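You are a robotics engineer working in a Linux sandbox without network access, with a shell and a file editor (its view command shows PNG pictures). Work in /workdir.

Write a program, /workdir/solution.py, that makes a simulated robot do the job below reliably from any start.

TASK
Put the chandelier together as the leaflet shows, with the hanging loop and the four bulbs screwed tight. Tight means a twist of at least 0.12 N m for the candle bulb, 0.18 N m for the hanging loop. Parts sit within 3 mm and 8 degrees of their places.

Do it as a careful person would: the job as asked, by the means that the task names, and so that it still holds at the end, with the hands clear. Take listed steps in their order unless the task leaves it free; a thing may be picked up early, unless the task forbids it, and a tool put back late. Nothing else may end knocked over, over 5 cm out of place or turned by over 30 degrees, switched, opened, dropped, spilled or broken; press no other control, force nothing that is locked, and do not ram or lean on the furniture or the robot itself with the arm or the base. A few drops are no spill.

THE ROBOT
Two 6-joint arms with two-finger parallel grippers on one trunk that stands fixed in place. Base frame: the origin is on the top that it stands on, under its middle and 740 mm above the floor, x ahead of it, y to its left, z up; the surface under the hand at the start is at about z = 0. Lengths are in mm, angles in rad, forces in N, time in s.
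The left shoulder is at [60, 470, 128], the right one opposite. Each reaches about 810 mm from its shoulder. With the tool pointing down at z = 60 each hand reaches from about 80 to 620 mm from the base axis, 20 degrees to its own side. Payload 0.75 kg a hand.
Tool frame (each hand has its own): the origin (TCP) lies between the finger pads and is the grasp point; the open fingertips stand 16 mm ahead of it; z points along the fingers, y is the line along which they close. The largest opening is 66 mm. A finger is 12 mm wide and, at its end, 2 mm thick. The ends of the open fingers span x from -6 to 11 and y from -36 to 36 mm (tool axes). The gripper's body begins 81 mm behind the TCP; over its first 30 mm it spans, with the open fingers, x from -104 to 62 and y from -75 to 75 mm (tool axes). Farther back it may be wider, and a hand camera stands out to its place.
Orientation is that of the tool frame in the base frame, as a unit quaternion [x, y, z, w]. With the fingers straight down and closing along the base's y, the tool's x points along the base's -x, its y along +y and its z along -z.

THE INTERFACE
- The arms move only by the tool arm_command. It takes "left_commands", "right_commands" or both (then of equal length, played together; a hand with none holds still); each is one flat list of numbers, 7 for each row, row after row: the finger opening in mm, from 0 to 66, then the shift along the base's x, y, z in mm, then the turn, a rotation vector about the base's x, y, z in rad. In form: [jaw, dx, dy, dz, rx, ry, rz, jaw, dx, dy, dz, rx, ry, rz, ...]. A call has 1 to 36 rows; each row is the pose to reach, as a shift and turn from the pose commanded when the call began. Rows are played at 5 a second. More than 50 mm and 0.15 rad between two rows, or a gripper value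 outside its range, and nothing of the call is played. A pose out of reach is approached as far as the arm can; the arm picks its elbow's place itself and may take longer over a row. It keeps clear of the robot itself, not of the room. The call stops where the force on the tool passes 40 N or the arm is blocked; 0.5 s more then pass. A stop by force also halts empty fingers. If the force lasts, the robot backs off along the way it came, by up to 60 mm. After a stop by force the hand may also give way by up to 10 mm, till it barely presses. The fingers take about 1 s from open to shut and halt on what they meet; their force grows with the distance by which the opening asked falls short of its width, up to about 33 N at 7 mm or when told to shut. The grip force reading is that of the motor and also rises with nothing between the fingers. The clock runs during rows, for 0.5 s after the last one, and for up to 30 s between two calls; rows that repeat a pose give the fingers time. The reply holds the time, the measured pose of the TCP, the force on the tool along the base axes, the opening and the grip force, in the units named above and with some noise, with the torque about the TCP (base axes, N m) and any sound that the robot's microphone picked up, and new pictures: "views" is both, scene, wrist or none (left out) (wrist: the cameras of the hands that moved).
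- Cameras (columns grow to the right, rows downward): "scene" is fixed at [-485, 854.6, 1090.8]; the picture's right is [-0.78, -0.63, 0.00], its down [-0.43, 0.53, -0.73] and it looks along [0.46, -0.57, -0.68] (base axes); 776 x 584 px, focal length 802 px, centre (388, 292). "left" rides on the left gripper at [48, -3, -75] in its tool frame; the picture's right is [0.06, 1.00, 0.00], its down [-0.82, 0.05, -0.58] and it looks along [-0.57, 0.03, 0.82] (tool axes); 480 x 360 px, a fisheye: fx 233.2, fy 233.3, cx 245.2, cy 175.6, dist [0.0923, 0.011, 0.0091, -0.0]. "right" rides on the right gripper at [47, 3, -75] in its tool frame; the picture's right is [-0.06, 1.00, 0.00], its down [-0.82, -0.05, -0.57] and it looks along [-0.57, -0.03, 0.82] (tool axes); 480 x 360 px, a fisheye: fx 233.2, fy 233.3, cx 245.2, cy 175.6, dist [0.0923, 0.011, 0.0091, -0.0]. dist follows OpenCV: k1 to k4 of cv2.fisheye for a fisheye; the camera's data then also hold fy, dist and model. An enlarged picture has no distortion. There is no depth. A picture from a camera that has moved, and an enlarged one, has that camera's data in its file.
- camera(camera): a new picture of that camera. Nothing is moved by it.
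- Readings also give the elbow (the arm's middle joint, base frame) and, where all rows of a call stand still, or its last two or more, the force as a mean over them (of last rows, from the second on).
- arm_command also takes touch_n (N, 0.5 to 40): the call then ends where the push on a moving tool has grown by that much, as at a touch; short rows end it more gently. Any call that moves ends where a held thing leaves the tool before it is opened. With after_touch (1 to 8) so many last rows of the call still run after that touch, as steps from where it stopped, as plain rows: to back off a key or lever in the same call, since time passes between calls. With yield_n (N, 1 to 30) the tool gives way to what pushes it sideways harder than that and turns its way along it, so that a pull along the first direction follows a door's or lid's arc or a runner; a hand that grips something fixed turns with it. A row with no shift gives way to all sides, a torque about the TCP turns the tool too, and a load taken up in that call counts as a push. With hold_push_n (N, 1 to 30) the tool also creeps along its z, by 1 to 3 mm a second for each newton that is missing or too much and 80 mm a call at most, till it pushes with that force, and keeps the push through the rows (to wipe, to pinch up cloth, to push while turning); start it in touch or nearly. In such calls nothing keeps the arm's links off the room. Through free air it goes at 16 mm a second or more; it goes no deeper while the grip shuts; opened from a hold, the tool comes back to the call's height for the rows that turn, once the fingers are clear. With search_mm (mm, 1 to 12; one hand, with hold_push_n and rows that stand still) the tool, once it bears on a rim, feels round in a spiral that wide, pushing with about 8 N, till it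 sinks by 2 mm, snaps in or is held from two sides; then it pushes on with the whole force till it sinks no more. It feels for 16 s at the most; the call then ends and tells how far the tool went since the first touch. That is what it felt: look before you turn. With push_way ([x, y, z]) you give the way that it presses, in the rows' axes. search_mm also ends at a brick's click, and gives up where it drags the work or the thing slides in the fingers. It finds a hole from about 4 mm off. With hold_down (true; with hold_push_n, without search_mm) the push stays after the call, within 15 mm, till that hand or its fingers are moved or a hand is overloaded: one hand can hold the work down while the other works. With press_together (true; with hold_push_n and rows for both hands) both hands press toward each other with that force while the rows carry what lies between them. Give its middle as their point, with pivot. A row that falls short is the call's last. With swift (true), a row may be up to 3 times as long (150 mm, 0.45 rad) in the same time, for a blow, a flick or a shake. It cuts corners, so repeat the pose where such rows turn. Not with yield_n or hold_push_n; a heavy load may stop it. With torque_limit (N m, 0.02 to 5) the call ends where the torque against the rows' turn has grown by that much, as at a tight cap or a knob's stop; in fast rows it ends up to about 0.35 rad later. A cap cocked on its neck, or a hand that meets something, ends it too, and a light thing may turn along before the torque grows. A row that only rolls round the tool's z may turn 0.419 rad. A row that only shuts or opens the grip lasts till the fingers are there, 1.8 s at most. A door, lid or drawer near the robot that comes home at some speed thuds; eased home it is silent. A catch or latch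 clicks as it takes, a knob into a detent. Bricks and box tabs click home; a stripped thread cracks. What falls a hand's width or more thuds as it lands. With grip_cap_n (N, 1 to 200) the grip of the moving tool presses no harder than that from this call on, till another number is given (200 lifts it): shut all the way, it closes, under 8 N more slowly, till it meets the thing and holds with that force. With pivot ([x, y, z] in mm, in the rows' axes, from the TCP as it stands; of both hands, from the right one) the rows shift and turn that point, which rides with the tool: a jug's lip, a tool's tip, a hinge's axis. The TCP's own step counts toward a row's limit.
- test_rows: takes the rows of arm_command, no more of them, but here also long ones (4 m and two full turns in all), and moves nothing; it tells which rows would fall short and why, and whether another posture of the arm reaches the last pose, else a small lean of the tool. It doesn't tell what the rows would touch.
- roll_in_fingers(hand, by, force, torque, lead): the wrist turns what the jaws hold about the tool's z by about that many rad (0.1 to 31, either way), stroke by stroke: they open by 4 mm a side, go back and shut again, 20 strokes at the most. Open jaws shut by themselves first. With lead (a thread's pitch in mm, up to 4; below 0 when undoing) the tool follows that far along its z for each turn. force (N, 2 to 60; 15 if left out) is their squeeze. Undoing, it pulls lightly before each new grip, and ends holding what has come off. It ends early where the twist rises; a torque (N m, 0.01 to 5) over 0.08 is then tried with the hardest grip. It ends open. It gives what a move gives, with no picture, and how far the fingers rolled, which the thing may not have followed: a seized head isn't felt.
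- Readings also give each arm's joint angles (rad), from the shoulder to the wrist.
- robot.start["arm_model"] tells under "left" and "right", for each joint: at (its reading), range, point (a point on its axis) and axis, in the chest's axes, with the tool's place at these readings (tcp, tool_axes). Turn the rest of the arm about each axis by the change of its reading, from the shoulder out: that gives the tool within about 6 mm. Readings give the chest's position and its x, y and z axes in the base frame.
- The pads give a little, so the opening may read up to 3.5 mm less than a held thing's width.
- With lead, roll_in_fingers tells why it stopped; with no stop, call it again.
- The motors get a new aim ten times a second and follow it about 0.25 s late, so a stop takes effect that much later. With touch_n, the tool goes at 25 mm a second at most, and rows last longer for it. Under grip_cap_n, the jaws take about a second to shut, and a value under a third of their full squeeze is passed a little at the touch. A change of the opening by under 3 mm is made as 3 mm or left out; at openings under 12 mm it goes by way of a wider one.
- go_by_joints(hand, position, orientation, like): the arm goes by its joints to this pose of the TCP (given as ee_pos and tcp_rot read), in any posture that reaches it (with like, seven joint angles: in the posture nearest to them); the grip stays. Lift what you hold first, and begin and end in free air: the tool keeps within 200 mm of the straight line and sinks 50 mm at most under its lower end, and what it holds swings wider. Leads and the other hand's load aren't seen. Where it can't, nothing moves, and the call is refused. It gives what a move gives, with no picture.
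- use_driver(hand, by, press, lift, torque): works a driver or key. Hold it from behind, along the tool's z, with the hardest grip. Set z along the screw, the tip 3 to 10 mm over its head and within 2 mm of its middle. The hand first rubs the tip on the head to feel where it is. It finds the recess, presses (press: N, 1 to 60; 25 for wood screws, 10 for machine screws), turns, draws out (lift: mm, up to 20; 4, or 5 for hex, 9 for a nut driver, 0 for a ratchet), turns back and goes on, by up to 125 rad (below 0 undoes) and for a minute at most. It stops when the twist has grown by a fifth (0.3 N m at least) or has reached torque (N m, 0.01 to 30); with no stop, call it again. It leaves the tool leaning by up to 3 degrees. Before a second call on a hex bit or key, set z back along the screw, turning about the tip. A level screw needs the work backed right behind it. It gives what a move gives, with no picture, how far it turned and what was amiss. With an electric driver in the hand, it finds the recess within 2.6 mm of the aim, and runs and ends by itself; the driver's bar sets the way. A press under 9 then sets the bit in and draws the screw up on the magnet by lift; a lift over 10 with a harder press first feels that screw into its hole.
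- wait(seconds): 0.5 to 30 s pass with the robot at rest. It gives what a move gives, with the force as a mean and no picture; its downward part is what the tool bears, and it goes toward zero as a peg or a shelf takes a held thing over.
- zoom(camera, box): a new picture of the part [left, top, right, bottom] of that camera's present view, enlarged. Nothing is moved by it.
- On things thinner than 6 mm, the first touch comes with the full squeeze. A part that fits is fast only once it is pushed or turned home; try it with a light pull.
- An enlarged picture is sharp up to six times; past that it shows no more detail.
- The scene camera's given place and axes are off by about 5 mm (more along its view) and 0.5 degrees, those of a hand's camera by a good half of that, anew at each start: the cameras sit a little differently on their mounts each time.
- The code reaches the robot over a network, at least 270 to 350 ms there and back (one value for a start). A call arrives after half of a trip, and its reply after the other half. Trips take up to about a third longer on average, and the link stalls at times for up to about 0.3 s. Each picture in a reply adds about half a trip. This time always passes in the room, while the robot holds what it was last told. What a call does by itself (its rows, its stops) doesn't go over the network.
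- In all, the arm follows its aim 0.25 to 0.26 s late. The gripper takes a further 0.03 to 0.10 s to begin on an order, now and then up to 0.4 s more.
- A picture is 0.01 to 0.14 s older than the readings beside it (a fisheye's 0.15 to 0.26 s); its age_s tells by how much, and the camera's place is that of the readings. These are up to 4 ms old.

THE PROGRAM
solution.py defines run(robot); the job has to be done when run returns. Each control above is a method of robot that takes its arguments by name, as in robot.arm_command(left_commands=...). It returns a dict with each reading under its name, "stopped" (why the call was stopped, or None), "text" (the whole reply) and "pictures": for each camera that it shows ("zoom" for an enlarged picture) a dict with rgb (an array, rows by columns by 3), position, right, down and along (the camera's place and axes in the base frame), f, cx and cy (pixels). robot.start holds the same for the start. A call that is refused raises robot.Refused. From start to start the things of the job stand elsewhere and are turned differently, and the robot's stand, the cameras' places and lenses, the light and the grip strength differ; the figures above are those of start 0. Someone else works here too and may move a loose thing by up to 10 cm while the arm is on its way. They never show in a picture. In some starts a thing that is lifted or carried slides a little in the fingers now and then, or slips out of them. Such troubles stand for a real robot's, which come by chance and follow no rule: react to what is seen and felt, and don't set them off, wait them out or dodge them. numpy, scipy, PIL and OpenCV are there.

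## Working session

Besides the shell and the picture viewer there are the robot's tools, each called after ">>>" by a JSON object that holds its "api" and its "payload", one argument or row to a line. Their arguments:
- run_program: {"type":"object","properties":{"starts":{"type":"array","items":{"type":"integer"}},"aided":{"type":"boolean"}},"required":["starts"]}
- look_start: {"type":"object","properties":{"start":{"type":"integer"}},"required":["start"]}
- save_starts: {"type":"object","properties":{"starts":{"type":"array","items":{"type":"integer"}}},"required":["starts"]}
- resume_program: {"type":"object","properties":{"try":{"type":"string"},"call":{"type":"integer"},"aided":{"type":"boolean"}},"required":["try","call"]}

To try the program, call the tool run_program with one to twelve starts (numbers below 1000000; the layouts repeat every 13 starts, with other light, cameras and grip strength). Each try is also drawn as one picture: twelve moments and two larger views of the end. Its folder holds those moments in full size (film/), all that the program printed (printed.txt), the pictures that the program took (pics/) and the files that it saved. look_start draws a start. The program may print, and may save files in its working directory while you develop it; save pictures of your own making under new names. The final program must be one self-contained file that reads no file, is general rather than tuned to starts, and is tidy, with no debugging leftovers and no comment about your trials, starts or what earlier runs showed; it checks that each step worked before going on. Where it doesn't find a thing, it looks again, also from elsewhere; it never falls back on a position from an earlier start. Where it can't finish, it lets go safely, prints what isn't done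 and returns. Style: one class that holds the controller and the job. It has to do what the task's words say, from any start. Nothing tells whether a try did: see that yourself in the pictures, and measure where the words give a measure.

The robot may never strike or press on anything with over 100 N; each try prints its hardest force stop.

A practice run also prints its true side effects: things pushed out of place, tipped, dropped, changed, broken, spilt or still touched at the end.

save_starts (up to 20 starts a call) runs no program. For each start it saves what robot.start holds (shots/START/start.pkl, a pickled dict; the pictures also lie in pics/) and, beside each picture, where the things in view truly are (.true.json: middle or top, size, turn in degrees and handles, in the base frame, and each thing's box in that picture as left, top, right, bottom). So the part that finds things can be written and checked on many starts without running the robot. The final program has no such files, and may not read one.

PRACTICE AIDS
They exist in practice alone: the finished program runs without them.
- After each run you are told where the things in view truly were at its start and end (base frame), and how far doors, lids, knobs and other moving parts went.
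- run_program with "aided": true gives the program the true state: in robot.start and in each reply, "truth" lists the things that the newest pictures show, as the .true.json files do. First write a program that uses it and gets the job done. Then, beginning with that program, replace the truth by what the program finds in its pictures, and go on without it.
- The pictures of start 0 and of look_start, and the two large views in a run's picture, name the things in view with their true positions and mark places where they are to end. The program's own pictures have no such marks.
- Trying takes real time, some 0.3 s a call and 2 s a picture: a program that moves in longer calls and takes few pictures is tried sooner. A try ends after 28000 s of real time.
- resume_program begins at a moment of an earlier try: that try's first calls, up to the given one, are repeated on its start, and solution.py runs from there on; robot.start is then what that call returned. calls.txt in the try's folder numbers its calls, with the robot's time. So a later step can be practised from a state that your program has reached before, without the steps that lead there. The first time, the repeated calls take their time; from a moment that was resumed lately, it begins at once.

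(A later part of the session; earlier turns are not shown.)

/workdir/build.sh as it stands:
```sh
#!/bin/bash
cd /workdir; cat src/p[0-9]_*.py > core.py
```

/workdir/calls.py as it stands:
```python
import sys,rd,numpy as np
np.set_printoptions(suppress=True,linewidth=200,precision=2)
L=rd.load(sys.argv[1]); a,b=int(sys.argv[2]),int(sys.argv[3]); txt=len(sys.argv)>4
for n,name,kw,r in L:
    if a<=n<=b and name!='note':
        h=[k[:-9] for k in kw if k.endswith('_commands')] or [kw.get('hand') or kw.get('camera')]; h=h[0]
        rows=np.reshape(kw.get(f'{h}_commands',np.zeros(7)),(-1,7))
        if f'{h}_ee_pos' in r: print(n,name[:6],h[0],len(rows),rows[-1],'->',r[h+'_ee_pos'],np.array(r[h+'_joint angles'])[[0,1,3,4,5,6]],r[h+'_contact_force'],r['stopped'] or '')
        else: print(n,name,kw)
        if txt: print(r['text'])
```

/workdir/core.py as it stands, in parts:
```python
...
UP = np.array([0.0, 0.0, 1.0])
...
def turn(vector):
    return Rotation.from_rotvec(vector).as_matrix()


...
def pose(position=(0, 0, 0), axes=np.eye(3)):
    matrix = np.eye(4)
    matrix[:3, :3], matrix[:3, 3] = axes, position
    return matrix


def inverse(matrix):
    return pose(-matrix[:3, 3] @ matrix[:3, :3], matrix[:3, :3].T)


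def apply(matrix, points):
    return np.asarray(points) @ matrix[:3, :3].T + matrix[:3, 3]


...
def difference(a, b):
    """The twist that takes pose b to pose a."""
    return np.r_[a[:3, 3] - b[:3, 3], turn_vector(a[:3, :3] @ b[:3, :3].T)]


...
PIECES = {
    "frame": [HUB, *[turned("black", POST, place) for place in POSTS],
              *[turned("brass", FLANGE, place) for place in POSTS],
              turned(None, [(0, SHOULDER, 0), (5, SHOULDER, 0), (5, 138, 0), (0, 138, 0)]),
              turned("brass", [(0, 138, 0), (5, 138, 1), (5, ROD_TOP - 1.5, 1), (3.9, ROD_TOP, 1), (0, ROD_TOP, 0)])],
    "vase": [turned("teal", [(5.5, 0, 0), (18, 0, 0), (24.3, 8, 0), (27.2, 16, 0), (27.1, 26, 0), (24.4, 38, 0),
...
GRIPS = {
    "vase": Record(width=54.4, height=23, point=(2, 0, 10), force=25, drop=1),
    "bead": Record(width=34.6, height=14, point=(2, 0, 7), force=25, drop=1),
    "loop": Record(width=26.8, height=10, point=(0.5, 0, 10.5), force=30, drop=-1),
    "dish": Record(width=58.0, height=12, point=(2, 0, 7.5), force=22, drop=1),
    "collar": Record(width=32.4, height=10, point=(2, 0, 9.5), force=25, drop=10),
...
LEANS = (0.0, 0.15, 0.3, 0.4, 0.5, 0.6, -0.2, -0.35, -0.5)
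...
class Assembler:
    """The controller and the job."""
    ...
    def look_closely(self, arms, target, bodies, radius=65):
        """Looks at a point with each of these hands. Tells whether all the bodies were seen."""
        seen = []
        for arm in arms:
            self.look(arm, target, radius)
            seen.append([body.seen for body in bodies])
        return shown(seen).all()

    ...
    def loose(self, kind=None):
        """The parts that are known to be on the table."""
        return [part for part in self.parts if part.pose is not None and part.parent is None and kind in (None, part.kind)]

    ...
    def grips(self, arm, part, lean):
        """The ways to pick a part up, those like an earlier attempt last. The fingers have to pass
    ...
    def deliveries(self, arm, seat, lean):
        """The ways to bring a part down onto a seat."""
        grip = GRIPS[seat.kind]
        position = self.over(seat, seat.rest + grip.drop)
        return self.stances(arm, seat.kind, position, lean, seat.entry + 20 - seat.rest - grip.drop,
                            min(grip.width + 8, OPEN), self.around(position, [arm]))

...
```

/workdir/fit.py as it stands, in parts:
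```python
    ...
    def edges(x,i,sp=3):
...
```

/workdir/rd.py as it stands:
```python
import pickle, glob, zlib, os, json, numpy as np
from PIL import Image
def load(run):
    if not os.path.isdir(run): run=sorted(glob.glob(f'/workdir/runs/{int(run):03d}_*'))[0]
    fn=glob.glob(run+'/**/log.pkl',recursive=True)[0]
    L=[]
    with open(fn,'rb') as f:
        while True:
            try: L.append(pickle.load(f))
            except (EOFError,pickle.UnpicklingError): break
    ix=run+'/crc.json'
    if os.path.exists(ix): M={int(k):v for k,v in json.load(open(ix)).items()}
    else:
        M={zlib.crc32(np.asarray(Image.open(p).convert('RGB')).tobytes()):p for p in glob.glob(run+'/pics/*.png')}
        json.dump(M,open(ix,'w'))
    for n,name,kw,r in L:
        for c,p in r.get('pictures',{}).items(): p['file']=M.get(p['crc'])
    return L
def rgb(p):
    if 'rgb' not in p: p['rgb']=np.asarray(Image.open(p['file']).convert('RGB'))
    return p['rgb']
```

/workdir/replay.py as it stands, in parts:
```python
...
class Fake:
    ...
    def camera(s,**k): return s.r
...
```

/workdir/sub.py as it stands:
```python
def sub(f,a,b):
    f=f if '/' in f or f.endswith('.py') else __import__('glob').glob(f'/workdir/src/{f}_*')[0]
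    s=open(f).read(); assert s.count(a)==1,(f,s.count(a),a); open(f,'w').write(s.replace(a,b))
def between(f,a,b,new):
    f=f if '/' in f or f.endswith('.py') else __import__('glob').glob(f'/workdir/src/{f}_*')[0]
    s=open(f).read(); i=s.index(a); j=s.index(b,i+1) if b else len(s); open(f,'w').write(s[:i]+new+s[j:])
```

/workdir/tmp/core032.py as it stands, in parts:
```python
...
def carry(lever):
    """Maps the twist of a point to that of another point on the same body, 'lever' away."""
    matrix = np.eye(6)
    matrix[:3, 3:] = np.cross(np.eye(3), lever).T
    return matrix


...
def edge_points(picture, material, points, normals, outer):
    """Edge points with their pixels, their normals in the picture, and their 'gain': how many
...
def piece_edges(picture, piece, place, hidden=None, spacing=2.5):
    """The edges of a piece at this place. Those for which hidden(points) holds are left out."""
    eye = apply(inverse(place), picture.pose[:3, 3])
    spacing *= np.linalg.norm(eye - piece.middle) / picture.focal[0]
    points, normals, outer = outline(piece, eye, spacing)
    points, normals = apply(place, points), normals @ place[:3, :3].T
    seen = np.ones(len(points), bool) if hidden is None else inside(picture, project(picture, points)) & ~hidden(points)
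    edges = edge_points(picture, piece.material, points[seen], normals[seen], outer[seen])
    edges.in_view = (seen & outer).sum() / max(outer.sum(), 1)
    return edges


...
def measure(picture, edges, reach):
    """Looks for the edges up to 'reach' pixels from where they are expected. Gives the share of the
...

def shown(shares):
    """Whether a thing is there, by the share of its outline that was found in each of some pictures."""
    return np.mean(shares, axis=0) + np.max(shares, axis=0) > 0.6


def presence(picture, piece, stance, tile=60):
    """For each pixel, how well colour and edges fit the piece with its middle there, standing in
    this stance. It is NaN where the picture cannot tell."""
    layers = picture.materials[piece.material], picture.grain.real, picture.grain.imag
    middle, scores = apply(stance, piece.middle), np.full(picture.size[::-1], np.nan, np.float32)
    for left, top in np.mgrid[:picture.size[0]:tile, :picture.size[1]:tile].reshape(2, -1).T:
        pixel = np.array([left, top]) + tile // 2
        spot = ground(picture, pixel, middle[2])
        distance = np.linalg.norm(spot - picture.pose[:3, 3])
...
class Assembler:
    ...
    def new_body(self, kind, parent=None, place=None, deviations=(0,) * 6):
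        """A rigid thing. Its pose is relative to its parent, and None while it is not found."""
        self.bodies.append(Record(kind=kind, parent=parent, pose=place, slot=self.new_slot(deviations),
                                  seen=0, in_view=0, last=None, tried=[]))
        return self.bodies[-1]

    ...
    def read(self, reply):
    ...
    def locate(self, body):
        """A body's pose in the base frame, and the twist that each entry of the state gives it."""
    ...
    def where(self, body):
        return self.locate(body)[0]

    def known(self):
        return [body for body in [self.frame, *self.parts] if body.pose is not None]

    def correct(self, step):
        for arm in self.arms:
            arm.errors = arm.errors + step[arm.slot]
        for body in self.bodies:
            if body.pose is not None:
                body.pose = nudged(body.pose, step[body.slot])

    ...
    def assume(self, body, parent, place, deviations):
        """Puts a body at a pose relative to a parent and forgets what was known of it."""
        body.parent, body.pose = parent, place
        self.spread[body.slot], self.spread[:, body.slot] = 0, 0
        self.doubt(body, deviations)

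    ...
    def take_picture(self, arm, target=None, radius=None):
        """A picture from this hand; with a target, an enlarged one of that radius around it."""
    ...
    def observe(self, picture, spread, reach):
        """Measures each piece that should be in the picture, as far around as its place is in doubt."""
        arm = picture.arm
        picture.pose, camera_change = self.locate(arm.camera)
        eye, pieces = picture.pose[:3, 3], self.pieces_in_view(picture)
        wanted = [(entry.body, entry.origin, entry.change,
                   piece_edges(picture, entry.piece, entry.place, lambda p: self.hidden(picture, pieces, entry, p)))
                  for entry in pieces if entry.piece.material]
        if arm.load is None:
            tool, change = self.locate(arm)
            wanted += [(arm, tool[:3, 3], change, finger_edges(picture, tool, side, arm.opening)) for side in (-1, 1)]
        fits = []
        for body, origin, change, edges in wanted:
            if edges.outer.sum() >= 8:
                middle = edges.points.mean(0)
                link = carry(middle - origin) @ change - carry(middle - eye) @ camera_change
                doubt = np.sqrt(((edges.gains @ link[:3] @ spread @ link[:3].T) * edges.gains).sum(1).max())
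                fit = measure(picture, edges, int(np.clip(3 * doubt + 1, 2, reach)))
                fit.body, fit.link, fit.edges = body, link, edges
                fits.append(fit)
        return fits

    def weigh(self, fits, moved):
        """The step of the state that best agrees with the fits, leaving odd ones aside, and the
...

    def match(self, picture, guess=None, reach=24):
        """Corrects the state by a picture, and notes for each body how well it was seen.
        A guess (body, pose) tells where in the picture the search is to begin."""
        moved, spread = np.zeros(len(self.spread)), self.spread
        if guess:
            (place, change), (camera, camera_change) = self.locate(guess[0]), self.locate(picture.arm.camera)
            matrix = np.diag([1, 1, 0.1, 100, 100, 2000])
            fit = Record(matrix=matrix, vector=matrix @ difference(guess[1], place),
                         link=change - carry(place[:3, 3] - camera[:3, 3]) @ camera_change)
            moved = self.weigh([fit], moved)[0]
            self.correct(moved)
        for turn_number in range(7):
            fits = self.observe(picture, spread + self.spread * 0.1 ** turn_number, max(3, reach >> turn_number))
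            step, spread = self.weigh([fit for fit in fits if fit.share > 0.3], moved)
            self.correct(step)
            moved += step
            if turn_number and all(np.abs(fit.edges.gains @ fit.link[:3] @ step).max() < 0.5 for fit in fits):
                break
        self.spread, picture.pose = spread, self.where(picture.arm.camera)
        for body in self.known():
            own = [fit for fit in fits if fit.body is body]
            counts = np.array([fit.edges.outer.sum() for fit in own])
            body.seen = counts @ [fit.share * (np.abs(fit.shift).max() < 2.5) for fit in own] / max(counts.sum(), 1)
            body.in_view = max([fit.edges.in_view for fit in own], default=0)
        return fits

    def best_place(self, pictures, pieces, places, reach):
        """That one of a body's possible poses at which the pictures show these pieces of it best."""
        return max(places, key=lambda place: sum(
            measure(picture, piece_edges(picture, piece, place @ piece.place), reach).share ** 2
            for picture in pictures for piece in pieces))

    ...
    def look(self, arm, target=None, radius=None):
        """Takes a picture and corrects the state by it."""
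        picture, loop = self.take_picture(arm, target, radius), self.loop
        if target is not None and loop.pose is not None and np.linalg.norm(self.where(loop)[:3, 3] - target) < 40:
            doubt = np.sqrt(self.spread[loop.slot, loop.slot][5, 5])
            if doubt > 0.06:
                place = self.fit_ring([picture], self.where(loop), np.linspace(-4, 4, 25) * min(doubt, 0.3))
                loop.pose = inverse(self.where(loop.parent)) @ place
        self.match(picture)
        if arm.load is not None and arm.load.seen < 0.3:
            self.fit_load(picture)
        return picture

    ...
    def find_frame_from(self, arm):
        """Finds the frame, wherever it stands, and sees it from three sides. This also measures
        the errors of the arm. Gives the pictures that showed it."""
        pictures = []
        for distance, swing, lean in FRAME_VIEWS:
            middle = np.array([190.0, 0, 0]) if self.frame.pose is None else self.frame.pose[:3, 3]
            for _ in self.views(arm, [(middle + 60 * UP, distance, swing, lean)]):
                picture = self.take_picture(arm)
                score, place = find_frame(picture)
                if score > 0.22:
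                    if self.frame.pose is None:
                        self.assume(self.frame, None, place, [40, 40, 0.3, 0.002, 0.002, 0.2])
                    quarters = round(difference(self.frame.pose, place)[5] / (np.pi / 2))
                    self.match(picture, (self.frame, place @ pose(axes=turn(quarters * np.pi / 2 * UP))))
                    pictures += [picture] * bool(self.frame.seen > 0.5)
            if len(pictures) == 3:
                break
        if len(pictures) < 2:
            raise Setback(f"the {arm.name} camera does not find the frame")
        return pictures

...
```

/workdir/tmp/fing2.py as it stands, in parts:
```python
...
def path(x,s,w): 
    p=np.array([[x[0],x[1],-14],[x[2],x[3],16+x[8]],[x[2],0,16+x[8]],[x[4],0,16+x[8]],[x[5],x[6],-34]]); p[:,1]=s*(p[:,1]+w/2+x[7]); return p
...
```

```bash
cd /workdir && cat > tmp/p123.py <<'E'
import sys; sys.path.insert(0,'/workdir')
import pickle
from core import *
np.set_printoptions(suppress=True,linewidth=200,precision=2)
A=Assembler.__new__(Assembler); A.__dict__.update(pickle.load(open('/workdir/runs/032_start123/st/2.pkl','rb')))
p=A.loop; print('loop',p.pose[:3,3],np.degrees(np.arctan2(p.pose[1,0],p.pose[0,0])))
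for b in A.loose(): 
    d=np.linalg.norm((b.pose-p.pose)[:2,3])
    if 0<d<130: print(b.kind,b.pose[:2,3],round(d))
for arm in A.arms:
    for lean in LEANS: print(arm.name,lean,[(round(c,1),round(np.degrees(h))) for c,h in A.grips(arm,p,lean)[:5]],len(A.deliveries(arm,A.seats[2],lean)))
E
python3 tmp/p123.py; python3 calls.py /workdir/runs/032_start123 120 124 t | cut -c1-400
```

```text
loop [ 127.93 -352.36   -0.23] 99.49931375469176
sleeve [ 178.29 -300.32] 72
sleeve [  91.95 -331.2 ] 42
sleeve [ 106.9  -236.34] 118
left 0.0 [] 32
left 0.15 [] 32
left 0.3 [] 31
left 0.4 [] 28
left 0.5 [] 26
left 0.6 [] 24
left -0.2 [] 32
left -0.35 [] 26
left -0.5 [] 22
right 0.0 [(np.float64(6.8), 114), (np.float64(7.5), 294)] 0
right 0.15 [(np.float64(5.3), 308)] 18
right 0.3 [] 18
right 0.4 [] 18
right 0.5 [] 18
right 0.6 [] 18
right -0.2 [(np.float64(4.3), 128)] 14
right -0.35 [] 14
right -0.5 [] 14
120 test_rows {'right_commands': [66.0, -107.19984043652109, -286.70131246251805, -169.57681507898306, -0.2603433987529391, -0.16162956841430773, 0.2257722893252155, 66.0, -105.69531799896416, -288.3760397182595, -181.6860840611069, -0.2607020814388705, -0.16115183899733412, 0.2276583473759609, 66.0, -104.21100604355871, -290.0644699114436, -193.81061937179828, -0.2610289335671379, -0.160517105305
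right hand would fall short: row 4, 5, 6, 7, 8 (row 4: the arm would meet the robot's body; short by 12.0 mm and 0.0 rad; no clear posture reaches the last pose from here)
121 test_rows {'right_commands': [66.0, -95.06669272964004, -301.71520163631806, -169.0260744214282, 0.1692454186485937, -0.009752283202339555, -2.89714317374263, 66.0, -95.10402326294647, -301.4189619361979, -181.12988294121132, 0.16801037539212757, -0.009498779020348184, -2.8953350707938164, 66.0, -95.17990263287288, -301.12817968338317, -193.26864393986833, 0.16655296440648262, -0.0092342283591
right hand would fall short: row 3, 4, 5, 6, 7, 8 (row 3: the arm would meet the robot's body; short by 14.0 mm and 0.0 rad; no clear posture reaches the last pose from here; it does with the tool turned by [-0.524, 0.052, -0.07] rad about the base axes)
122 test_rows {'right_commands': [66.0, -107.19984043652109, -286.70131246251805, -169.57681507898306, -0.2603433987529391, -0.16162956841430773, 0.2257722893252155, 66.0, -105.69531799896416, -288.3760397182595, -181.6860840611069, -0.2607020814388705, -0.16115183899733412, 0.2276583473759609, 66.0, -104.21100604355871, -290.0644699114436, -193.81061937179828, -0.2610289335671379, -0.160517105305
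right hand would fall short: row 4, 5, 6, 7, 8 (row 4: the arm would meet the robot's body; short by 12.0 mm and 0.0 rad; no clear posture reaches the last pose from here)
123 test_rows {'right_commands': [66.0, -95.06669272964004, -301.71520163631806, -169.0260744214282, 0.1692454186485937, -0.009752283202339555, -2.89714317374263, 66.0, -95.10402326294647, -301.4189619361979, -181.12988294121132, 0.16801037539212757, -0.009498779020348184, -2.8953350707938164, 66.0, -95.17990263287288, -301.12817968338317, -193.26864393986833, 0.16655296440648262, -0.0092342283591
right hand would fall short: row 3, 4, 5, 6, 7, 8 (row 3: the arm would meet the robot's body; short by 14.0 mm and 0.0 rad; no clear posture reaches the last pose from here; it does with the tool turned by [-0.524, 0.052, -0.07] rad about the base axes)
124 test_rows {'right_commands': [66.0, -94.21918999833693, -304.01043336465517, -169.2416498324588, -0.10160017246810517, -0.041225289650719886, -0.01671066624340388, 66.0, -94.2352936159906, -303.716948683067, -181.32128081929574, -0.1014499409428796, -0.04060172690522063, -0.014734566088989176, 66.0, -94.284354911436, -303.42174647838806, -193.43145168992046, -0.10126955972213761, -0.0398273711
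right hand would fall short: row 2, 3, 4, 5, 6, 7, 8 (row 2: the arm would meet the robot's body; short by 5.0 mm and 0.0 rad; no clear posture reaches the last pose from here; it does with the tool turned by [-0.489, 0.192, -0.017] rad about the base axes)
```

```bash
cd /workdir && cat tmp/capture.log; cat tmp/plan0.py | head -50; python3 - <<'E'
import pickle,glob,numpy as np
np.set_printoptions(suppress=True,linewidth=220,precision=0)
R={}
for f in sorted(glob.glob('/workdir/runs/03[02]_start*/st/0.pkl')):
    n=int(f.split('start')[1].split('/')[0]); D=pickle.load(open(f,'rb')); l=D['loop'].pose
    print(n%13,n,'loop',l[:2,3],round(np.degrees(np.arctan2(l[1,0],l[0,0]))),'foot',round(np.hypot(l[0,3]-60,l[1,3]+470)),'frame',D['frame'].pose[:2,3],'leaf',D['leaflet'][:2,3],round(np.degrees(np.arctan2(D['leaflet'][1,0],D['leaflet'][0,0]))),'feet',D['arms'][0].points[1].round())
E
```

```text
import sys,pickle,time; sys.path.insert(0,'/workdir')
from core import *
np.set_printoptions(suppress=True,linewidth=170,precision=2)
class O(Assembler):
    def allowed(s,a,tools): return all(s.posture(a,t) is not None for t in tools)
    def travel(s,a,g,*k): a.joints=s.posture(a,g); s.g=g
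for st in sys.argv[1:]:
    A=O.__new__(O); A.__dict__.update(pickle.load(open(f'/workdir/tmp/st{st}.pkl','rb')))
    A.seats=[Record(kind=kind, parent=A.frame, place=place, entry=entry, rest=rest, part=None, done=False) for kind, place, entry, rest in STEPS]
    out=[]; t=time.time()
    for S in A.seats:
        if not A.loose(S.kind): out.append(S.kind+' none'); continue
        p=A.plan(A.loose(S.kind),S)
        if p is None: out.append(S.kind+' NOPLAN'); b=A.loose(S.kind)[0]
        else:
            b=p.part; a=p.arm; h=A.deliveries(a,S,p.lean)[0][1]; A.travel(a,A.grip_pose(S.kind,A.over(S,S.entry+20),h,p.lean)); w=A.watch(A.other(a),A.over(S,S.entry+10))
            out.append(f"{S.kind[:2]} {a.name[0]} {p.lean} c{p.cost:.1f} w{np.linalg.norm((A.g@A.other(a).mount)[:3,3]-A.over(S,S.entry+10)) if w else -1:.0f}")
        b.parent=A.frame; b.pose=raised(S.place,S.rest); S.part=b
        if S.kind in THREADS:
            try: a,sh=A.screwing_arm(S); out[-1]+=f' scr {a.name[0]}{sh}'
            except Setback as e: out[-1]+=' NOSCREW'
    print(st,round(time.time()-t),'|'.join(out))
9 100 loop [ 102. -346.] 100 foot 131 frame [188.  31.] leaf [348.  -8.] 8 feet [ 60. 470. 128.]
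10 101 loop [ -18. -286.] 80 foot 200 frame [184.  28.] leaf [386.  28.] -8 feet [ 60. 470. 128.]
11 102 loop [ 120. -340.] 60 foot 143 frame [186.  30.] leaf [420.  38.] -2 feet [ 60. 470. 128.]
12 103 loop [  -2. -216.] 110 foot 261 frame [186.  32.] leaf [414.  10.] 0 feet [ 60. 470. 128.]
0 104 loop [  48. -332.] 80 foot 139 frame [179.  31.] leaf [322.   8.] 8 feet [ 60. 470. 128.]
1 105 loop [   4. -272.] 70 foot 206 frame [181.  29.] leaf [338.  36.] 10 feet [ 60. 470. 128.]
2 106 loop [ -18. -224.] 110 foot 258 frame [185.  30.] leaf [350. -80.] 8 feet [ 60. 470. 128.]
3 107 loop [  30. -330.] 70 foot 143 frame [192.  29.] leaf [406.  36.] -2 feet [ 60. 470. 128.]
4 108 loop [ 134. -272.] 90 foot 211 frame [190.  30.] leaf [354. 116.] 8 feet [ 60. 470. 128.]
5 109 loop [  64. -334.] 110 foot 136 frame [182.  30.] leaf [364. 136.] 16 feet [ 60. 470. 128.]
7 111 loop [  38. -340.] 100 foot 132 frame [187.  30.] leaf [352.  76.] 0 feet [ 60. 470. 128.]
3 120 loop [  30. -332.] 70 foot 141 frame [191.  30.] leaf [406.  36.] -2 feet [ 60. 470. 128.]
4 121 loop [ 132. -270.] 90 foot 213 frame [189.  29.] leaf [352. 118.] 8 feet [ 60. 470. 128.]
5 122 loop [  64. -334.] 100 foot 136 frame [182.  30.] leaf [364. 138.] 14 feet [ 60. 470. 128.]
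6 123 loop [ 128. -352.] 100 foot 136 frame [187.  30.] leaf [344. 156.] -2 feet [ 60. 470. 128.]
7 124 loop [  36. -340.] 100 foot 132 frame [187.  30.] leaf [352.  74.] 0 feet [ 60. 470. 128.]
8 125 loop [  36. -234.] 90 foot 237 frame [189.  32.] leaf [400. -32.] 2 feet [ 60. 470. 128.]
9 126 loop [ 102. -348.] 100 foot 129 frame [190.  30.] leaf [350.  -8.] 8 feet [ 60. 470. 128.]
10 127 loop [ -20. -286.] 90 foot 201 frame [184.  29.] leaf [386.  28.] -8 feet [ 60. 470. 128.]
```

```bash
cd /workdir && python3 - <<'E'
import json,glob,numpy as np
np.set_printoptions(suppress=True,linewidth=220,precision=0)
T={}
for n in range(53):
    f=glob.glob(f'shots/{n}/pics/*scene.true.json') or glob.glob(f'shots/{n}/**/*scene*.true.json',recursive=True)
    if not f: continue
    j=json.load(open(f[0])); j=j if isinstance(j,list) else j.get('things',j)
    T[n]=[(t['name'].split()[-1],*t['centre'][:2]) for t in j]
for n in (0,13,26,6,19): print(n,T.get(n))
E
```

```text
0 [('dish', 6.0, 237.0), ('collar', 268.0, 233.0), ('sleeve', 184.0, -143.0), ('dish', 91.0, 329.0), ('collar', 361.0, 284.0), ('sleeve', 199.0, -206.0), ('dish', 190.0, 251.0), ('collar', 294.0, 308.0), ('sleeve', 214.0, -276.0), ('dish', 111.0, 226.0), ('collar', 323.0, 437.0), ('sleeve', 177.0, -390.0), ('vase', 106.0, -148.0), ('bead', 131.0, -305.0), ('bulb', 270.0, -166.0), ('bulb', 270.0, -232.0)]
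13 [('dish', 6.0, 237.0), ('collar', 268.0, 233.0), ('sleeve', 184.0, -143.0), ('dish', 91.0, 329.0), ('collar', 361.0, 284.0), ('sleeve', 199.0, -206.0), ('dish', 190.0, 251.0), ('collar', 294.0, 308.0), ('sleeve', 214.0, -276.0), ('dish', 111.0, 226.0), ('collar', 323.0, 437.0), ('sleeve', 177.0, -390.0), ('vase', 106.0, -148.0), ('bead', 131.0, -305.0), ('bulb', 270.0, -166.0), ('bulb', 270.0, -232.0)]
26 [('dish', 6.0, 237.0), ('collar', 268.0, 233.0), ('sleeve', 184.0, -143.0), ('dish', 91.0, 329.0), ('collar', 361.0, 284.0), ('sleeve', 199.0, -206.0), ('dish', 190.0, 251.0), ('collar', 294.0, 308.0), ('sleeve', 214.0, -276.0), ('dish', 111.0, 226.0), ('collar', 323.0, 437.0), ('sleeve', 177.0, -390.0), ('vase', 106.0, -148.0), ('bead', 131.0, -305.0), ('bulb', 270.0, -166.0), ('bulb', 270.0, -232.0)]
6 [('dish', -1.0, 152.0), ('collar', 222.0, 189.0), ('sleeve', 228.0, -110.0), ('dish', 45.0, 309.0), ('collar', 290.0, 205.0), ('sleeve', 108.0, -238.0), ('dish', 151.0, 181.0), ('collar', 204.0, 298.0), ('sleeve', 180.0, -301.0), ('dish', 189.0, 369.0), ('collar', 268.0, 330.0), ('sleeve', 94.0, -333.0), ('vase', 81.0, -160.0), ('bead', 73.0, -290.0), ('bulb', 270.0, -166.0), ('bulb', 270.0, -232.0)]
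19 [('dish', -1.0, 152.0), ('collar', 222.0, 189.0), ('sleeve', 228.0, -110.0), ('dish', 45.0, 309.0), ('collar', 290.0, 205.0), ('sleeve', 108.0, -238.0), ('dish', 151.0, 181.0), ('collar', 204.0, 298.0), ('sleeve', 180.0, -301.0), ('dish', 189.0, 369.0), ('collar', 268.0, 330.0), ('sleeve', 94.0, -333.0), ('vase', 81.0, -160.0), ('bead', 73.0, -290.0), ('bulb', 270.0, -166.0), ('bulb', 270.0, -232.0)]
```

```bash
cd /workdir && cat > tmp/ed2.py <<'E'
import sys; sys.path.insert(0,'/workdir')
from sub import *
sub('p5',"np.linalg.norm(self.where(loop)[:3, 3] - target) < 40:","np.linalg.norm(self.where(loop)[:3, 3] - target) < 0.6 * radius:")
sub('p5',"np.linspace(-4, 4, 25) * min(doubt, 0.3))","np.linspace(-4, 4, 25) * min(doubt, 0.4))")
E
python3 tmp/ed2.py; sleep 420; cat tmp/capture.log
```

```text
Giving up: the sleeve could not be fitted.
Not done: sleeve, sleeve, sleeve, sleeve, bulb, bulb, bulb, bulb.
030_start101 42 cases; calls 596 597
The chandelier is put together.
030_start100 57 cases; calls 969 970
The chandelier is put together.
030_start102 57 cases; calls 958 959
The chandelier is put together.
030_start103 66 cases; calls 1009 1010
The chandelier is put together.
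030_start104 57 cases; calls 973 974
The chandelier is put together.
030_start105 57 cases; calls 949 950
Giving up: the bulb could not be fitted.
Not done: bulb.
030_start106 60 cases; calls 1033 1034
The chandelier is put together.
030_start107 57 cases; calls 932 933
The chandelier is put together.
030_start108 87 cases; calls 1148 1149
The chandelier is put together.
030_start109 57 cases; calls 981 982
The chandelier is put together.
030_start111 57 cases; calls 986 987
The chandelier is put together.
032_start120 60 cases; calls 1389 1390
```

```bash
cd /workdir; tail -8 tmp/capture.log; cat > tmp/evalload.py <<'E'
import os; os.environ['OMP_NUM_THREADS']='1'; os.environ['OPENBLAS_NUM_THREADS']='1'
import sys,pickle,glob,copy,time; sys.path.insert(0,'/workdir')
from core import *
import rd,viz
cv2.setNumThreads(1); np.set_printoptions(suppress=True,linewidth=200,precision=1)
def cases(nth=0):
    for f in sorted(glob.glob('/workdir/tmp/cases/*.pkl')):
        C=pickle.load(open(f,'rb'))
        for i,c in enumerate(C):
            if c['nth']==nth and len(c['arms'])==2:
                c['later']=C[i+1]['held'] if i+1<len(C) and C[i+1]['nth']==nth+1 else None
                yield c
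class Fake:
    def __init__(s,c): s.P={cam:r for _,cam,r in c['pics']}
    def zoom(s,camera,**k):
        r=s.P[camera]
        for p in r['pictures'].values(): rd.rgb(p)
        return r
def setup(c,cls):
    A=cls.__new__(cls); A.__dict__.update(pickle.loads(c['state'])); A.robot=Fake(c)
    arms=[[a for a in A.arms if a.name==n][0] for n in c['arms']]
    return A,arms,arms[0].load
def perturb(part,dx,dz,tilt):
    pivot=pose(apply(part.pose,GRIPS[part.kind].height*UP))
    part.pose=pivot@pose((dx,0,dz),turn([0,tilt,0]))@inverse(pivot)@part.pose
def run(c,cls,pert):
    A,arms,part=setup(c,cls); perturb(part,*pert)
    ok=A.look_closely(arms,c['target'],[part,A.frame])
    rel=inverse(A.frame.pose@A.seats[c['step']].place)@A.where(part)
    return ok,difference(rel,c['rel']),A,part
def evaluate(cls,every=3,offset=0,modes=('none','small','big'),verbose=True):
    from collections import defaultdict
    R=defaultdict(list); t=time.time()
    for i,c in enumerate(cases()):
        if i%every!=offset and c['ok']: continue
        rng=np.random.default_rng(i)
        P={'none':(0,0,0),'small':(rng.normal()*1.5,-rng.uniform(2,6),rng.normal()*0.06),'big':(rng.normal()*3,-rng.uniform(0,9),rng.choice([-1,1])*rng.uniform(0.15,0.4))}
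        for m in modes:
            ok,d,A,part=run(c,cls,P[m]); lat=np.hypot(*d[:2]); good=lat<1.2 and abs(d[2])<2 and np.hypot(*d[3:5])<0.07
            R[m].append((ok,good))
            if verbose and not(ok and good): print(m,c['run'],c['step'],c['kind'],'' if c['ok'] else 'REF BAD','ok' if ok else 'unseen',np.array(P[m])*[1,1,57],'err',d[:3],np.degrees(d[3:5]),flush=True)
    for m,v in R.items():
        v=np.array(v); print(cls.__name__,m,'n',len(v),'good',(v[:,0]&v[:,1]).sum(),'wrong but accepted',(v[:,0]&~v[:,1]).sum(),'rejected',(~v[:,0]).sum())
    print('time',round(time.time()-t))
if __name__=='__main__': evaluate(Assembler,4)
E
./build.sh; timeout 560 python3 tmp/evalload.py 2>&1 | tail -70
```

```text
The chandelier is put together.
032_start122 63 cases; calls 1429 1430
Not done: bulb.
032_start121 64 cases; calls 2319 2320
The chandelier is put together.
032_start125 66 cases; calls 1458 1459
The chandelier is put together.
032_start126 66 cases; calls 1418 1419
small 030_start100 12 sleeve  ok [-0.  -5.8  2.5] err [-1.1 -2.1  0.4] [-2.6  1. ]
big 030_start101 1 bead  unseen [  1.   -3.7 -10. ] err [0.  0.4 3.3] [ 9.  -1.9]
small 030_start102 0 vase  ok [ 1.4 -4.3 -0.1] err [-0.8 -1.3  1. ] [ 1.3 -0.3]
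small 030_start102 8 collar  ok [-1.7 -4.8 -2.6] err [-0.4  1.2  0.5] [1.7 0.2]
small 030_start102 12 sleeve  ok [ 2.2 -3.   1.1] err [-1.6 -2.  -0.3] [-1.2  0.6]
small 030_start102 16 bulb  ok [-0.5 -4.4  0.7] err [-1.1 -5.1  5.8] [ 0.6 -0.3]
small 030_start103 5 dish  ok [-1.3 -2.1  6.1] err [0.7 0.4 1.6] [ 3.  -5.2]
big 030_start104 2 loop  ok [-5.1 -6.4 16.7] err [-0.3 -3.9  2.2] [-12.2   2. ]
big 030_start104 6 dish  ok [  1.5  -0.7 -16.6] err [ 0.1  0.  -0.7] [14.9  0.7]
small 030_start104 10 collar  ok [ 1.4 -2.1 -2. ] err [ 0.8 -1.3 -0.2] [-4.1 -1.6]
small 030_start104 14 sleeve  ok [-2.3 -5.6 -8.1] err [  0.7  -0.2 -11.2] [-0.6 -0.8]
big 030_start104 18 bulb  unseen [ 1.3 -6.  11. ] err [-2.3 -8.6  1.5] [-11.5   3.3]
big 030_start105 3 dish  unseen [-4.  -0.3  9. ] err [1.  0.8 0.2] [-5.6  6.9]
small 030_start105 11 sleeve  ok [-1.7 -4.4  2.7] err [-1.  -2.3 -0.1] [-3.2  1.9]
small 030_start105 15 bulb  ok [ 0.8 -4.8 -2.1] err [-1.3 -5.2  5.1] [ 1.6 -0.7]
small 030_start106 0 vase  ok [ 4.4 -4.5  6.9] err [-0.7 -4.2  0. ] [-5.7 -0.1]
big 030_start106 0 vase  ok [-3.6 -2.2 15.3] err [ 0.8 -4.5  2.6] [-15.8  -0.2]
small 030_start106 8 collar  ok [-1.  -5.5  3.3] err [ 0.5 -1.3 -0.5] [-1.9 -0.6]
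big 030_start106 12 sleeve  ok [ -2.1  -5.2 -16.3] err [0.9 1.9 1.9] [12.4 -5.6]
small 030_start106 16 bulb  unseen [-0.5 -5.1 -3.8] err [-0.9 -4.5  5.2] [ 0.3 -0.1]
big 030_start107 1 bead  ok [  1.7  -0.7 -21.7] err [0.6 4.4 0.4] [19.9 -3.5]
big 030_start107 9 collar  ok [ 4.7 -7.5 22. ] err [0.6 1.2 1.2] [ 6.5 -4.4]
big 030_start107 13 sleeve  ok [  7.4  -5.4 -15.2] err [ 0.3 18.3 14.6] [29.5 -0.8]
big 030_start107 17 bulb  ok [  2.1  -2.7 -22. ] err [ 0.7 17.7 -6.5] [20.5 -0.7]
none 030_start108 5 dish REF BAD unseen [0 0 0] err [12.8  9.  -2.5] [ 16.1 -21.3]
small 030_start108 5 dish REF BAD ok [ 2.2 -4.2  2.2] err [15.3 10.8  1.1] [ 17.5 -22.7]
big 030_start108 5 dish REF BAD ok [ 2.2 -3.4 14. ] err [ 5.3  4.9 -7.3] [ 7.3 -9.3]
small 030_start108 7 collar  ok [-0.3 -2.  -3.6] err [-0.8 -1.   0.9] [-0.3  0.6]
big 030_start108 7 collar  ok [ -4.5  -2.3 -21.8] err [ 2.   1.4 -0.3] [ 10.  -13.2]
small 030_start109 4 dish  ok [-0.7 -5.7  3.7] err [-0.7  0.7  1.4] [3.5 2. ]
small 030_start109 12 sleeve  unseen [ 0.7 -4.7 -3.6] err [-1.5 -1.4  1.4] [ 0.6 -1.3]
small 030_start109 16 bulb  ok [-0.7 -4.3  0.3] err [-1.2 -5.4  6.5] [-0.  -0.2]
big 030_start111 9 collar  ok [-2.2 -1.   9.7] err [-0.4 -0.6  0.7] [ 4.6 -3.8]
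small 030_start111 13 sleeve  ok [ 0.5 -4.7 -1.7] err [ 0.2 -1.6  5.3] [ 0.8 -0.2]
big 030_start111 17 bulb  ok [ 3.3 -0.1  9.4] err [-4.5 19.4 -6.4] [21.7  4.7]
small 032_start120 2 loop  unseen [-0.4 -4.7 -4.7] err [ 9.1  2.2 -7.6] [ 5.  -1.2]
big 032_start120 2 loop  unseen [ 2.3 -8.3 20.6] err [1.1 0.2 8.2] [ 10.5 -17.2]
big 032_start120 10 collar  unseen [ 3.  -6.  16.4] err [-1.5  6.9  6.6] [14.  6.]
small 032_start120 14 sleeve  ok [-0.5 -2.7  1.1] err [ 0.2 -2.   0. ] [-1.8  0.3]
small 032_start120 18 bulb  ok [-0.5 -3.  -2.3] err [-0.3  1.2  0.7] [1.6 1.1]
big 032_start120 18 bulb  ok [ -4.2  -7.1 -12.2] err [13.2 33.  18. ] [ 42.2 -17.9]
big 032_start121 2 loop  ok [ -0.7  -6.7 -14.3] err [0.  0.5 0.2] [ 7.4 -0.6]
big 032_start121 6 dish  ok [ -0.7  -3.3 -13.5] err [ 0.8 -2.   0.6] [1.6 0.5]
big 032_start121 10 collar  ok [ 6.5 -3.6 10.1] err [-1.9  3.6  3.8] [8.2 2.5]
small 032_start121 14 sleeve  ok [ 0.6 -2.1  3.7] err [ 0.  -2.8 -0. ] [-2.9  0.5]
none 032_start121 17 bulb REF BAD unseen [0 0 0] err [0. 0. 0.] [0. 0.]
small 032_start121 17 bulb REF BAD ok [-1.  -5.5  2.8] err [ 0.2 -1.8  6. ] [0.1 1.7]
big 032_start121 17 bulb REF BAD ok [-3.7 -2.6 14.3] err [ 0.3 -1.9  6.2] [0.  1.6]
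big 032_start121 17 bulb  ok [  1.4  -2.2 -14.7] err [-1.1 17.4 -6.6] [19.8  1.1]
small 032_start122 6 dish  ok [-0.9 -4.1  2.4] err [ 1.6 -2.5 -1.4] [2.8 1.5]
small 032_start122 10 collar  ok [ 0.9 -6.   7.5] err [-1.1  1.5  1.2] [6.5 2.3]
small 032_start122 14 sleeve  unseen [-1.  -4.8  1.9] err [-0.5 -2.3  4.8] [-2.2  0.8]
big 032_start122 18 bulb  ok [-0.7 -4.7 17. ] err [-0.2  3.3 -0.4] [ 7.5 -1.3]
big 032_start125 10 collar  ok [  3.6  -1.3 -14.9] err [-0.6  1.3  1.7] [-14.   -5.7]
small 032_start125 14 sleeve  ok [ 1.6 -4.9 -0.7] err [-0.3 -1.7  4.9] [0.7 0.1]
big 032_start125 18 bulb  unseen [ 1.6 -3.2 17.9] err [-2.5 -9.   9.5] [-21.1   7.7]
big 032_start126 10 collar  ok [ 0.6 -3.8 19.5] err [ 0.1 -4.1  3.7] [-18.1  -0.4]
small 032_start126 18 bulb  ok [-1.6 -5.6 -0.2] err [ 6.8 15.6 -3.8] [19.5 -8.2]
Assembler none n 79 good 77 wrong but accepted 0 rejected 2
Assembler small n 79 good 50 wrong but accepted 25 rejected 4
Assembler big n 79 good 52 wrong but accepted 21 rejected 6
time 229
```

```bash
cd /workdir && cat > tmp/ed3.py <<'E'
import sys; sys.path.insert(0,'/workdir')
from sub import *
between('p5','    def match(self, picture, guess','    def best_place(','''    def match(self, pictures, guess=None, reach=24):
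        """Corrects the state by pictures of one moment, and notes for each body how well it was seen.
        A guess (body, pose) tells where in the first picture the search is to begin."""
        moved, spread = np.zeros(len(self.spread)), self.spread
        if guess:
            (place, change), (camera, camera_change) = self.locate(guess[0]), self.locate(pictures[0].arm.camera)
            matrix = np.diag([1, 1, 0.1, 100, 100, 2000])
            fit = Record(matrix=matrix, vector=matrix @ difference(guess[1], place),
                         link=change - carry(place[:3, 3] - camera[:3, 3]) @ camera_change)
            moved = self.weigh([fit], moved)[0]
            self.correct(moved)
        for turn_number in range(7):
            fits = [fit for picture in pictures for fit in
                    self.observe(picture, spread + self.spread * 0.1 ** turn_number, max(3, reach >> turn_number))]
            step, spread = self.weigh([fit for fit in fits if fit.share > 0.3], moved)
            self.correct(step)
            moved += step
            if turn_number and all(np.abs(fit.edges.gains @ fit.link[:3] @ step).max() < 0.5 for fit in fits):
                break
        self.spread = spread
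        for picture in pictures:
            picture.pose = self.where(picture.arm.camera)
        for body in self.known():
            body.seen = overall([share_found([fit for fit in fits if fit.body is body and fit.picture is picture])
                                 for picture in pictures])
        return fits

''')
sub('p5',"fit.body, fit.link, fit.edges = body, link, edges","fit.body, fit.picture, fit.link, fit.edges = body, picture, link, edges")
sub('p5',"seen=0, in_view=0, last=None","seen=0, last=None")
sub('p3',"""    edges = edge_points(picture, piece.material, points[seen], normals[seen], outer[seen])
    edges.in_view = (seen & outer).sum() / max(outer.sum(), 1)
    return edges
""","""    return edge_points(picture, piece.material, points[seen], normals[seen], outer[seen])
""")
between('p3','def shown(shares)','def presence(picture','''def share_found(fits):
    """The share of a body's outline that these fits of its pieces found close to where it was expected."""
    counts = np.array([fit.edges.outer.sum() for fit in fits])
    return counts @ [fit.share * (np.abs(fit.shift).max() < 2.5) for fit in fits] / max(counts.sum(), 1)


def overall(shares):
    """One share for several pictures. The best of them counts most."""
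    return (np.mean(shares, axis=0) + np.max(shares, axis=0)) / 2


''')
between('p5','    def best_place(',None,'''    def ranked(self, pictures, piece, places, reach):
        """A body's possible poses, first those at which the pictures show this piece of it best."""
        return sorted(places, key=lambda place: -sum(
            measure(picture, piece_edges(picture, piece, place @ piece.place), reach).share ** 2 for picture in pictures))

    def fit_ring(self, pictures, place, angles):
        """The loop's pose, turned by that one of these angles at which the pictures show its ring best."""
        return self.ranked(pictures, PIECES["loop"][1], [place @ pose(axes=turn(angle * UP)) for angle in angles], 4)[0]

    def snapshot(self):
        return self.spread.copy(), [arm.errors.copy() for arm in self.arms], [(body.pose, body.seen) for body in self.bodies]

    def restore(self, snapshot):
        self.spread = snapshot[0].copy()
        for arm, errors in zip(self.arms, snapshot[1]):
            arm.errors = errors.copy()
        for body, entry in zip(self.bodies, snapshot[2]):
            body.pose, body.seen = entry

    def match_load(self, pictures, part):
        """Matches pictures of a load. If it is not seen well it may have slid or tilted in the
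        fingers, so the likeliest such poses are tried too."""
        before, held = self.snapshot(), part.pose
        self.match(pictures)
        if part.seen > self.TH:
            return
        results = [(part.seen + self.BONUS, self.snapshot())]
        tool, pivot = self.where(part.parent), pose(apply(held, GRIPS[part.kind].height * UP))
        places = [tool @ pivot @ pose(slide * UP, turn([0, tilt, 0])) @ inverse(pivot) @ held
                  for tilt in np.linspace(-0.5, 0.5, 11) for slide in (-4, 0, 4, 8)]
        for place in self.ranked(pictures, PIECES[part.kind][0], places, 14)[:self.NH]:
            self.restore(before)
            self.assume(part, part.parent, inverse(tool) @ place, [2.5, 0.6, 2.5, 0.02, 0.06, 0.1 * (part.kind == "loop")])
            self.match(pictures)
            results.append((part.seen, self.snapshot()))
        self.restore(max(results, key=lambda entry: entry[0])[1])

    TH, BONUS, NH = 0.7, 0.05, 3

    def look(self, arm):
        """Takes a picture and corrects the state by it."""
        picture = self.take_picture(arm)
        self.match([picture])
        return picture

    def look_closely(self, arms, target, bodies, radius=65):
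        """Looks at a point with each of these hands. Tells whether all the bodies were seen."""
        pictures, loop = [self.take_picture(arm, target, radius) for arm in arms], self.loop
        if loop.pose is not None and np.linalg.norm(self.where(loop)[:3, 3] - target) < 0.6 * radius:
            doubt = np.sqrt(self.spread[loop.slot, loop.slot][5, 5])
            if doubt > 0.06:
                place = self.fit_ring(pictures, self.where(loop), np.linspace(-4, 4, 25) * min(doubt, 0.4))
                loop.pose = inverse(self.where(loop.parent)) @ place
        if bodies[0] is arms[0].load:
            self.match_load(pictures, bodies[0])
        else:
            self.match(pictures)
        return all(body.seen > 0.3 for body in bodies)
''')
sub('p7',"self.match(picture, (self.frame,","self.match([picture], (self.frame,")
E
python3 tmp/ed3.py && ./build.sh && python3 - <<'E'
import re
f='/workdir/tmp/evalload.py'; s=open(f).read()
s=s.replace("'ok' if ok else 'unseen',","'ok' if ok else 'unseen',f'{part.seen:.2f}',").replace("R[m].append((ok,good))","R[m].append((ok,good)); S[m].append(part.seen)").replace("R=defaultdict(list);","R=defaultdict(list); S=defaultdict(list);").replace("'rejected',(~v[:,0]).sum())","'rejected',(~v[:,0]).sum(),'seen pct',np.percentile(S[m],[5,25,50])*100)")
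open(f,'w').write(s)
E
timeout 570 python3 tmp/evalload.py 2>&1 | tail -50
```

```text
small 030_start100 0 vase  ok 0.54 [ 0.2 -3.1  2.2] err [0.4 1.3 0.1] [ 1.9 -0.4]
big 030_start100 16 bulb  ok 0.74 [  3.1  -5.6 -21. ] err [ 0.6  1.1 -1.1] [ 1.6 -0.7]
small 030_start102 12 sleeve  ok 0.72 [ 2.2 -3.   1.1] err [-1.5 -1.6 -0.3] [-1.4  0.3]
none 030_start106 16 bulb  ok 0.72 [0 0 0] err [ 0.6  1.2 -1.4] [ 0.7 -0.4]
none 030_start108 5 dish REF BAD ok 0.40 [0 0 0] err [ 9.9  7.6 -1.4] [ 10.6 -11.7]
small 030_start108 5 dish REF BAD ok 0.33 [ 2.2 -4.2  2.2] err [12.5  9.1 -3.4] [  9.8 -10.7]
big 030_start108 5 dish REF BAD ok 0.35 [ 2.2 -3.4 14. ] err [12.7  9.1 -3.4] [  9.9 -10.8]
big 030_start109 0 vase  ok 0.51 [-2.1 -5.4 -9.9] err [-0.  -2.3  0.6] [-6.9  0.3]
none 032_start121 17 bulb REF BAD ok 0.83 [0 0 0] err [0.7 0.  6.1] [3.4 0.4]
small 032_start121 17 bulb REF BAD ok 0.77 [-1.  -5.5  2.8] err [ 0.2 -1.8  5.7] [0.3 1.1]
big 032_start121 17 bulb REF BAD ok 0.75 [-3.7 -2.6 14.3] err [ 0.3 -1.9  5.7] [0.1 1. ]
big 032_start121 17 bulb  ok 0.83 [  1.4  -2.2 -14.7] err [0.4 1.5 0.5] [ 2.1 -0.3]
big 032_start122 14 sleeve  ok 0.35 [ 8.3 -4.8 15.7] err [ 0.1 -3.8 -1.1] [-4.   2.1]
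Assembler none n 79 good 76 wrong but accepted 3 rejected 0 seen pct [62.9 70.3 76.2]
Assembler small n 79 good 75 wrong but accepted 4 rejected 0 seen pct [59.  68.  75.4]
Assembler big n 79 good 73 wrong but accepted 6 rejected 0 seen pct [54.6 70.4 75.7]
time 433
```

```bash
cd /workdir && cat > tmp/evalload2.py <<'E'
import sys; sys.path.insert(0,'/workdir/tmp')
from evalload import *
nth=int(sys.argv[1]); E=[]
for i,c in enumerate(cases(nth)):
    if i%2: continue
    A,arms,part=setup(c,Assembler)
    ok=A.look_closely(arms,c['target'],[part])
    rel=inverse(A.frame.pose@A.seats[c['step']].place)@A.where(part); d=difference(rel,c['rel']); E.append([np.hypot(*d[:2]),abs(d[2]),part.seen])
    if E[-1][0]>0.8 or E[-1][1]>1.2 or not ok: print(c['run'],c['step'],c['kind'],c['ok'],ok,f'{part.seen:.2f}','old',c['rel'][:3,3],'new',rel[:3,3])
print(nth,len(E),np.percentile(E,[5,50,90,99],axis=0).T.round(2).tolist())
E
(python3 tmp/evalload2.py 1 > tmp/e1.log 2>&1 &); timeout 560 python3 tmp/evalload2.py 2; sleep 15; cat tmp/e1.log
```

```text
030_start103 15 bulb True True 0.50 old [  0.   -1.7 107.3] new [  0.2  -0.7 106.7]
030_start106 14 sleeve True True 0.93 old [  1.1   3.5 111.1] new [  1.1   1.1 110.5]
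030_start108 0 vase False True 0.64 old [  0.1   1.5 141.6] new [  0.2   0.5 142.8]
030_start108 5 dish False True 0.33 old [ -0.7  -1.4 102.2] new [  1.4  -0.6 105.6]
030_start108 14 sleeve True True 0.92 old [ -0.1  -1.5 101.3] new [ -0.1  -2.  102.9]
030_start109 17 bulb True True 0.73 old [  0.2  -0.9 107.1] new [  0.1  -2.  107.5]
030_start111 16 bulb True True 0.73 old [  0.6   0.1 107. ] new [  0.   -0.4 106.8]
030_start111 18 bulb True True 0.75 old [  0.6  -0.3 107.9] new [  0.7  -1.1 107.8]
032_start120 17 bulb True True 0.74 old [ -0.1  -0.6 106.7] new [ -0.4   0.3 107.2]
032_start121 1 bead True True 0.81 old [ -0.2  -1.6 142.1] new [ -0.9   0.6 142.6]
032_start121 5 dish True True 0.60 old [ -0.8  -0.5 107.2] new [ -0.3  -0.1 108.6]
032_start121 9 collar True True 0.53 old [ -2.4  -3.1 111.6] new [ -1.8  -2.2 112.1]
032_start121 17 bulb True True 0.67 old [ -0.2  -1.2 106.9] new [  0.1   0.5 107.1]
032_start122 16 bulb True True 0.69 old [ -0.4  -1.1 108.7] new [ -0.5  -0.8 107.1]
032_start125 18 bulb True True 0.73 old [  0.7   2.5 104.2] new [ -0.    0.6 109. ]
032_start126 0 vase True True 0.60 old [ -0.8  -1.  143.8] new [ -0.8  -2.  144.5]
032_start126 16 bulb True True 0.62 old [  0.6   2.5 105.8] new [ -0.   -0.3 106.3]
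2 152 [[0.01, 0.07, 0.7, 2.34], [0.0, 0.05, 0.51, 2.48], [0.59, 0.72, 0.9, 0.95]]
030_start101 7 collar True True 0.61 old [ -0.9   0.5 120.1] new [ -0.2   1.4 119.5]
030_start107 7 collar True True 0.69 old [ -0.4  -0.5 119.2] new [  0.5   0.4 118.5]
030_start108 16 bulb True True 0.72 old [ -0.4   0.2 117.5] new [  0.3   1.3 115.9]
030_start111 8 collar True True 0.62 old [ -1.1   0.2 118.4] new [ -0.7  -1.5 117.9]
032_start120 7 collar True True 0.81 old [  0.5   1.3 120.3] new [  0.4  -0.2 119.6]
1 152 [[0.01, 0.02, 0.09, 1.45], [0.0, 0.02, 0.09, 0.68], [0.6, 0.73, 0.87, 0.91]]
```

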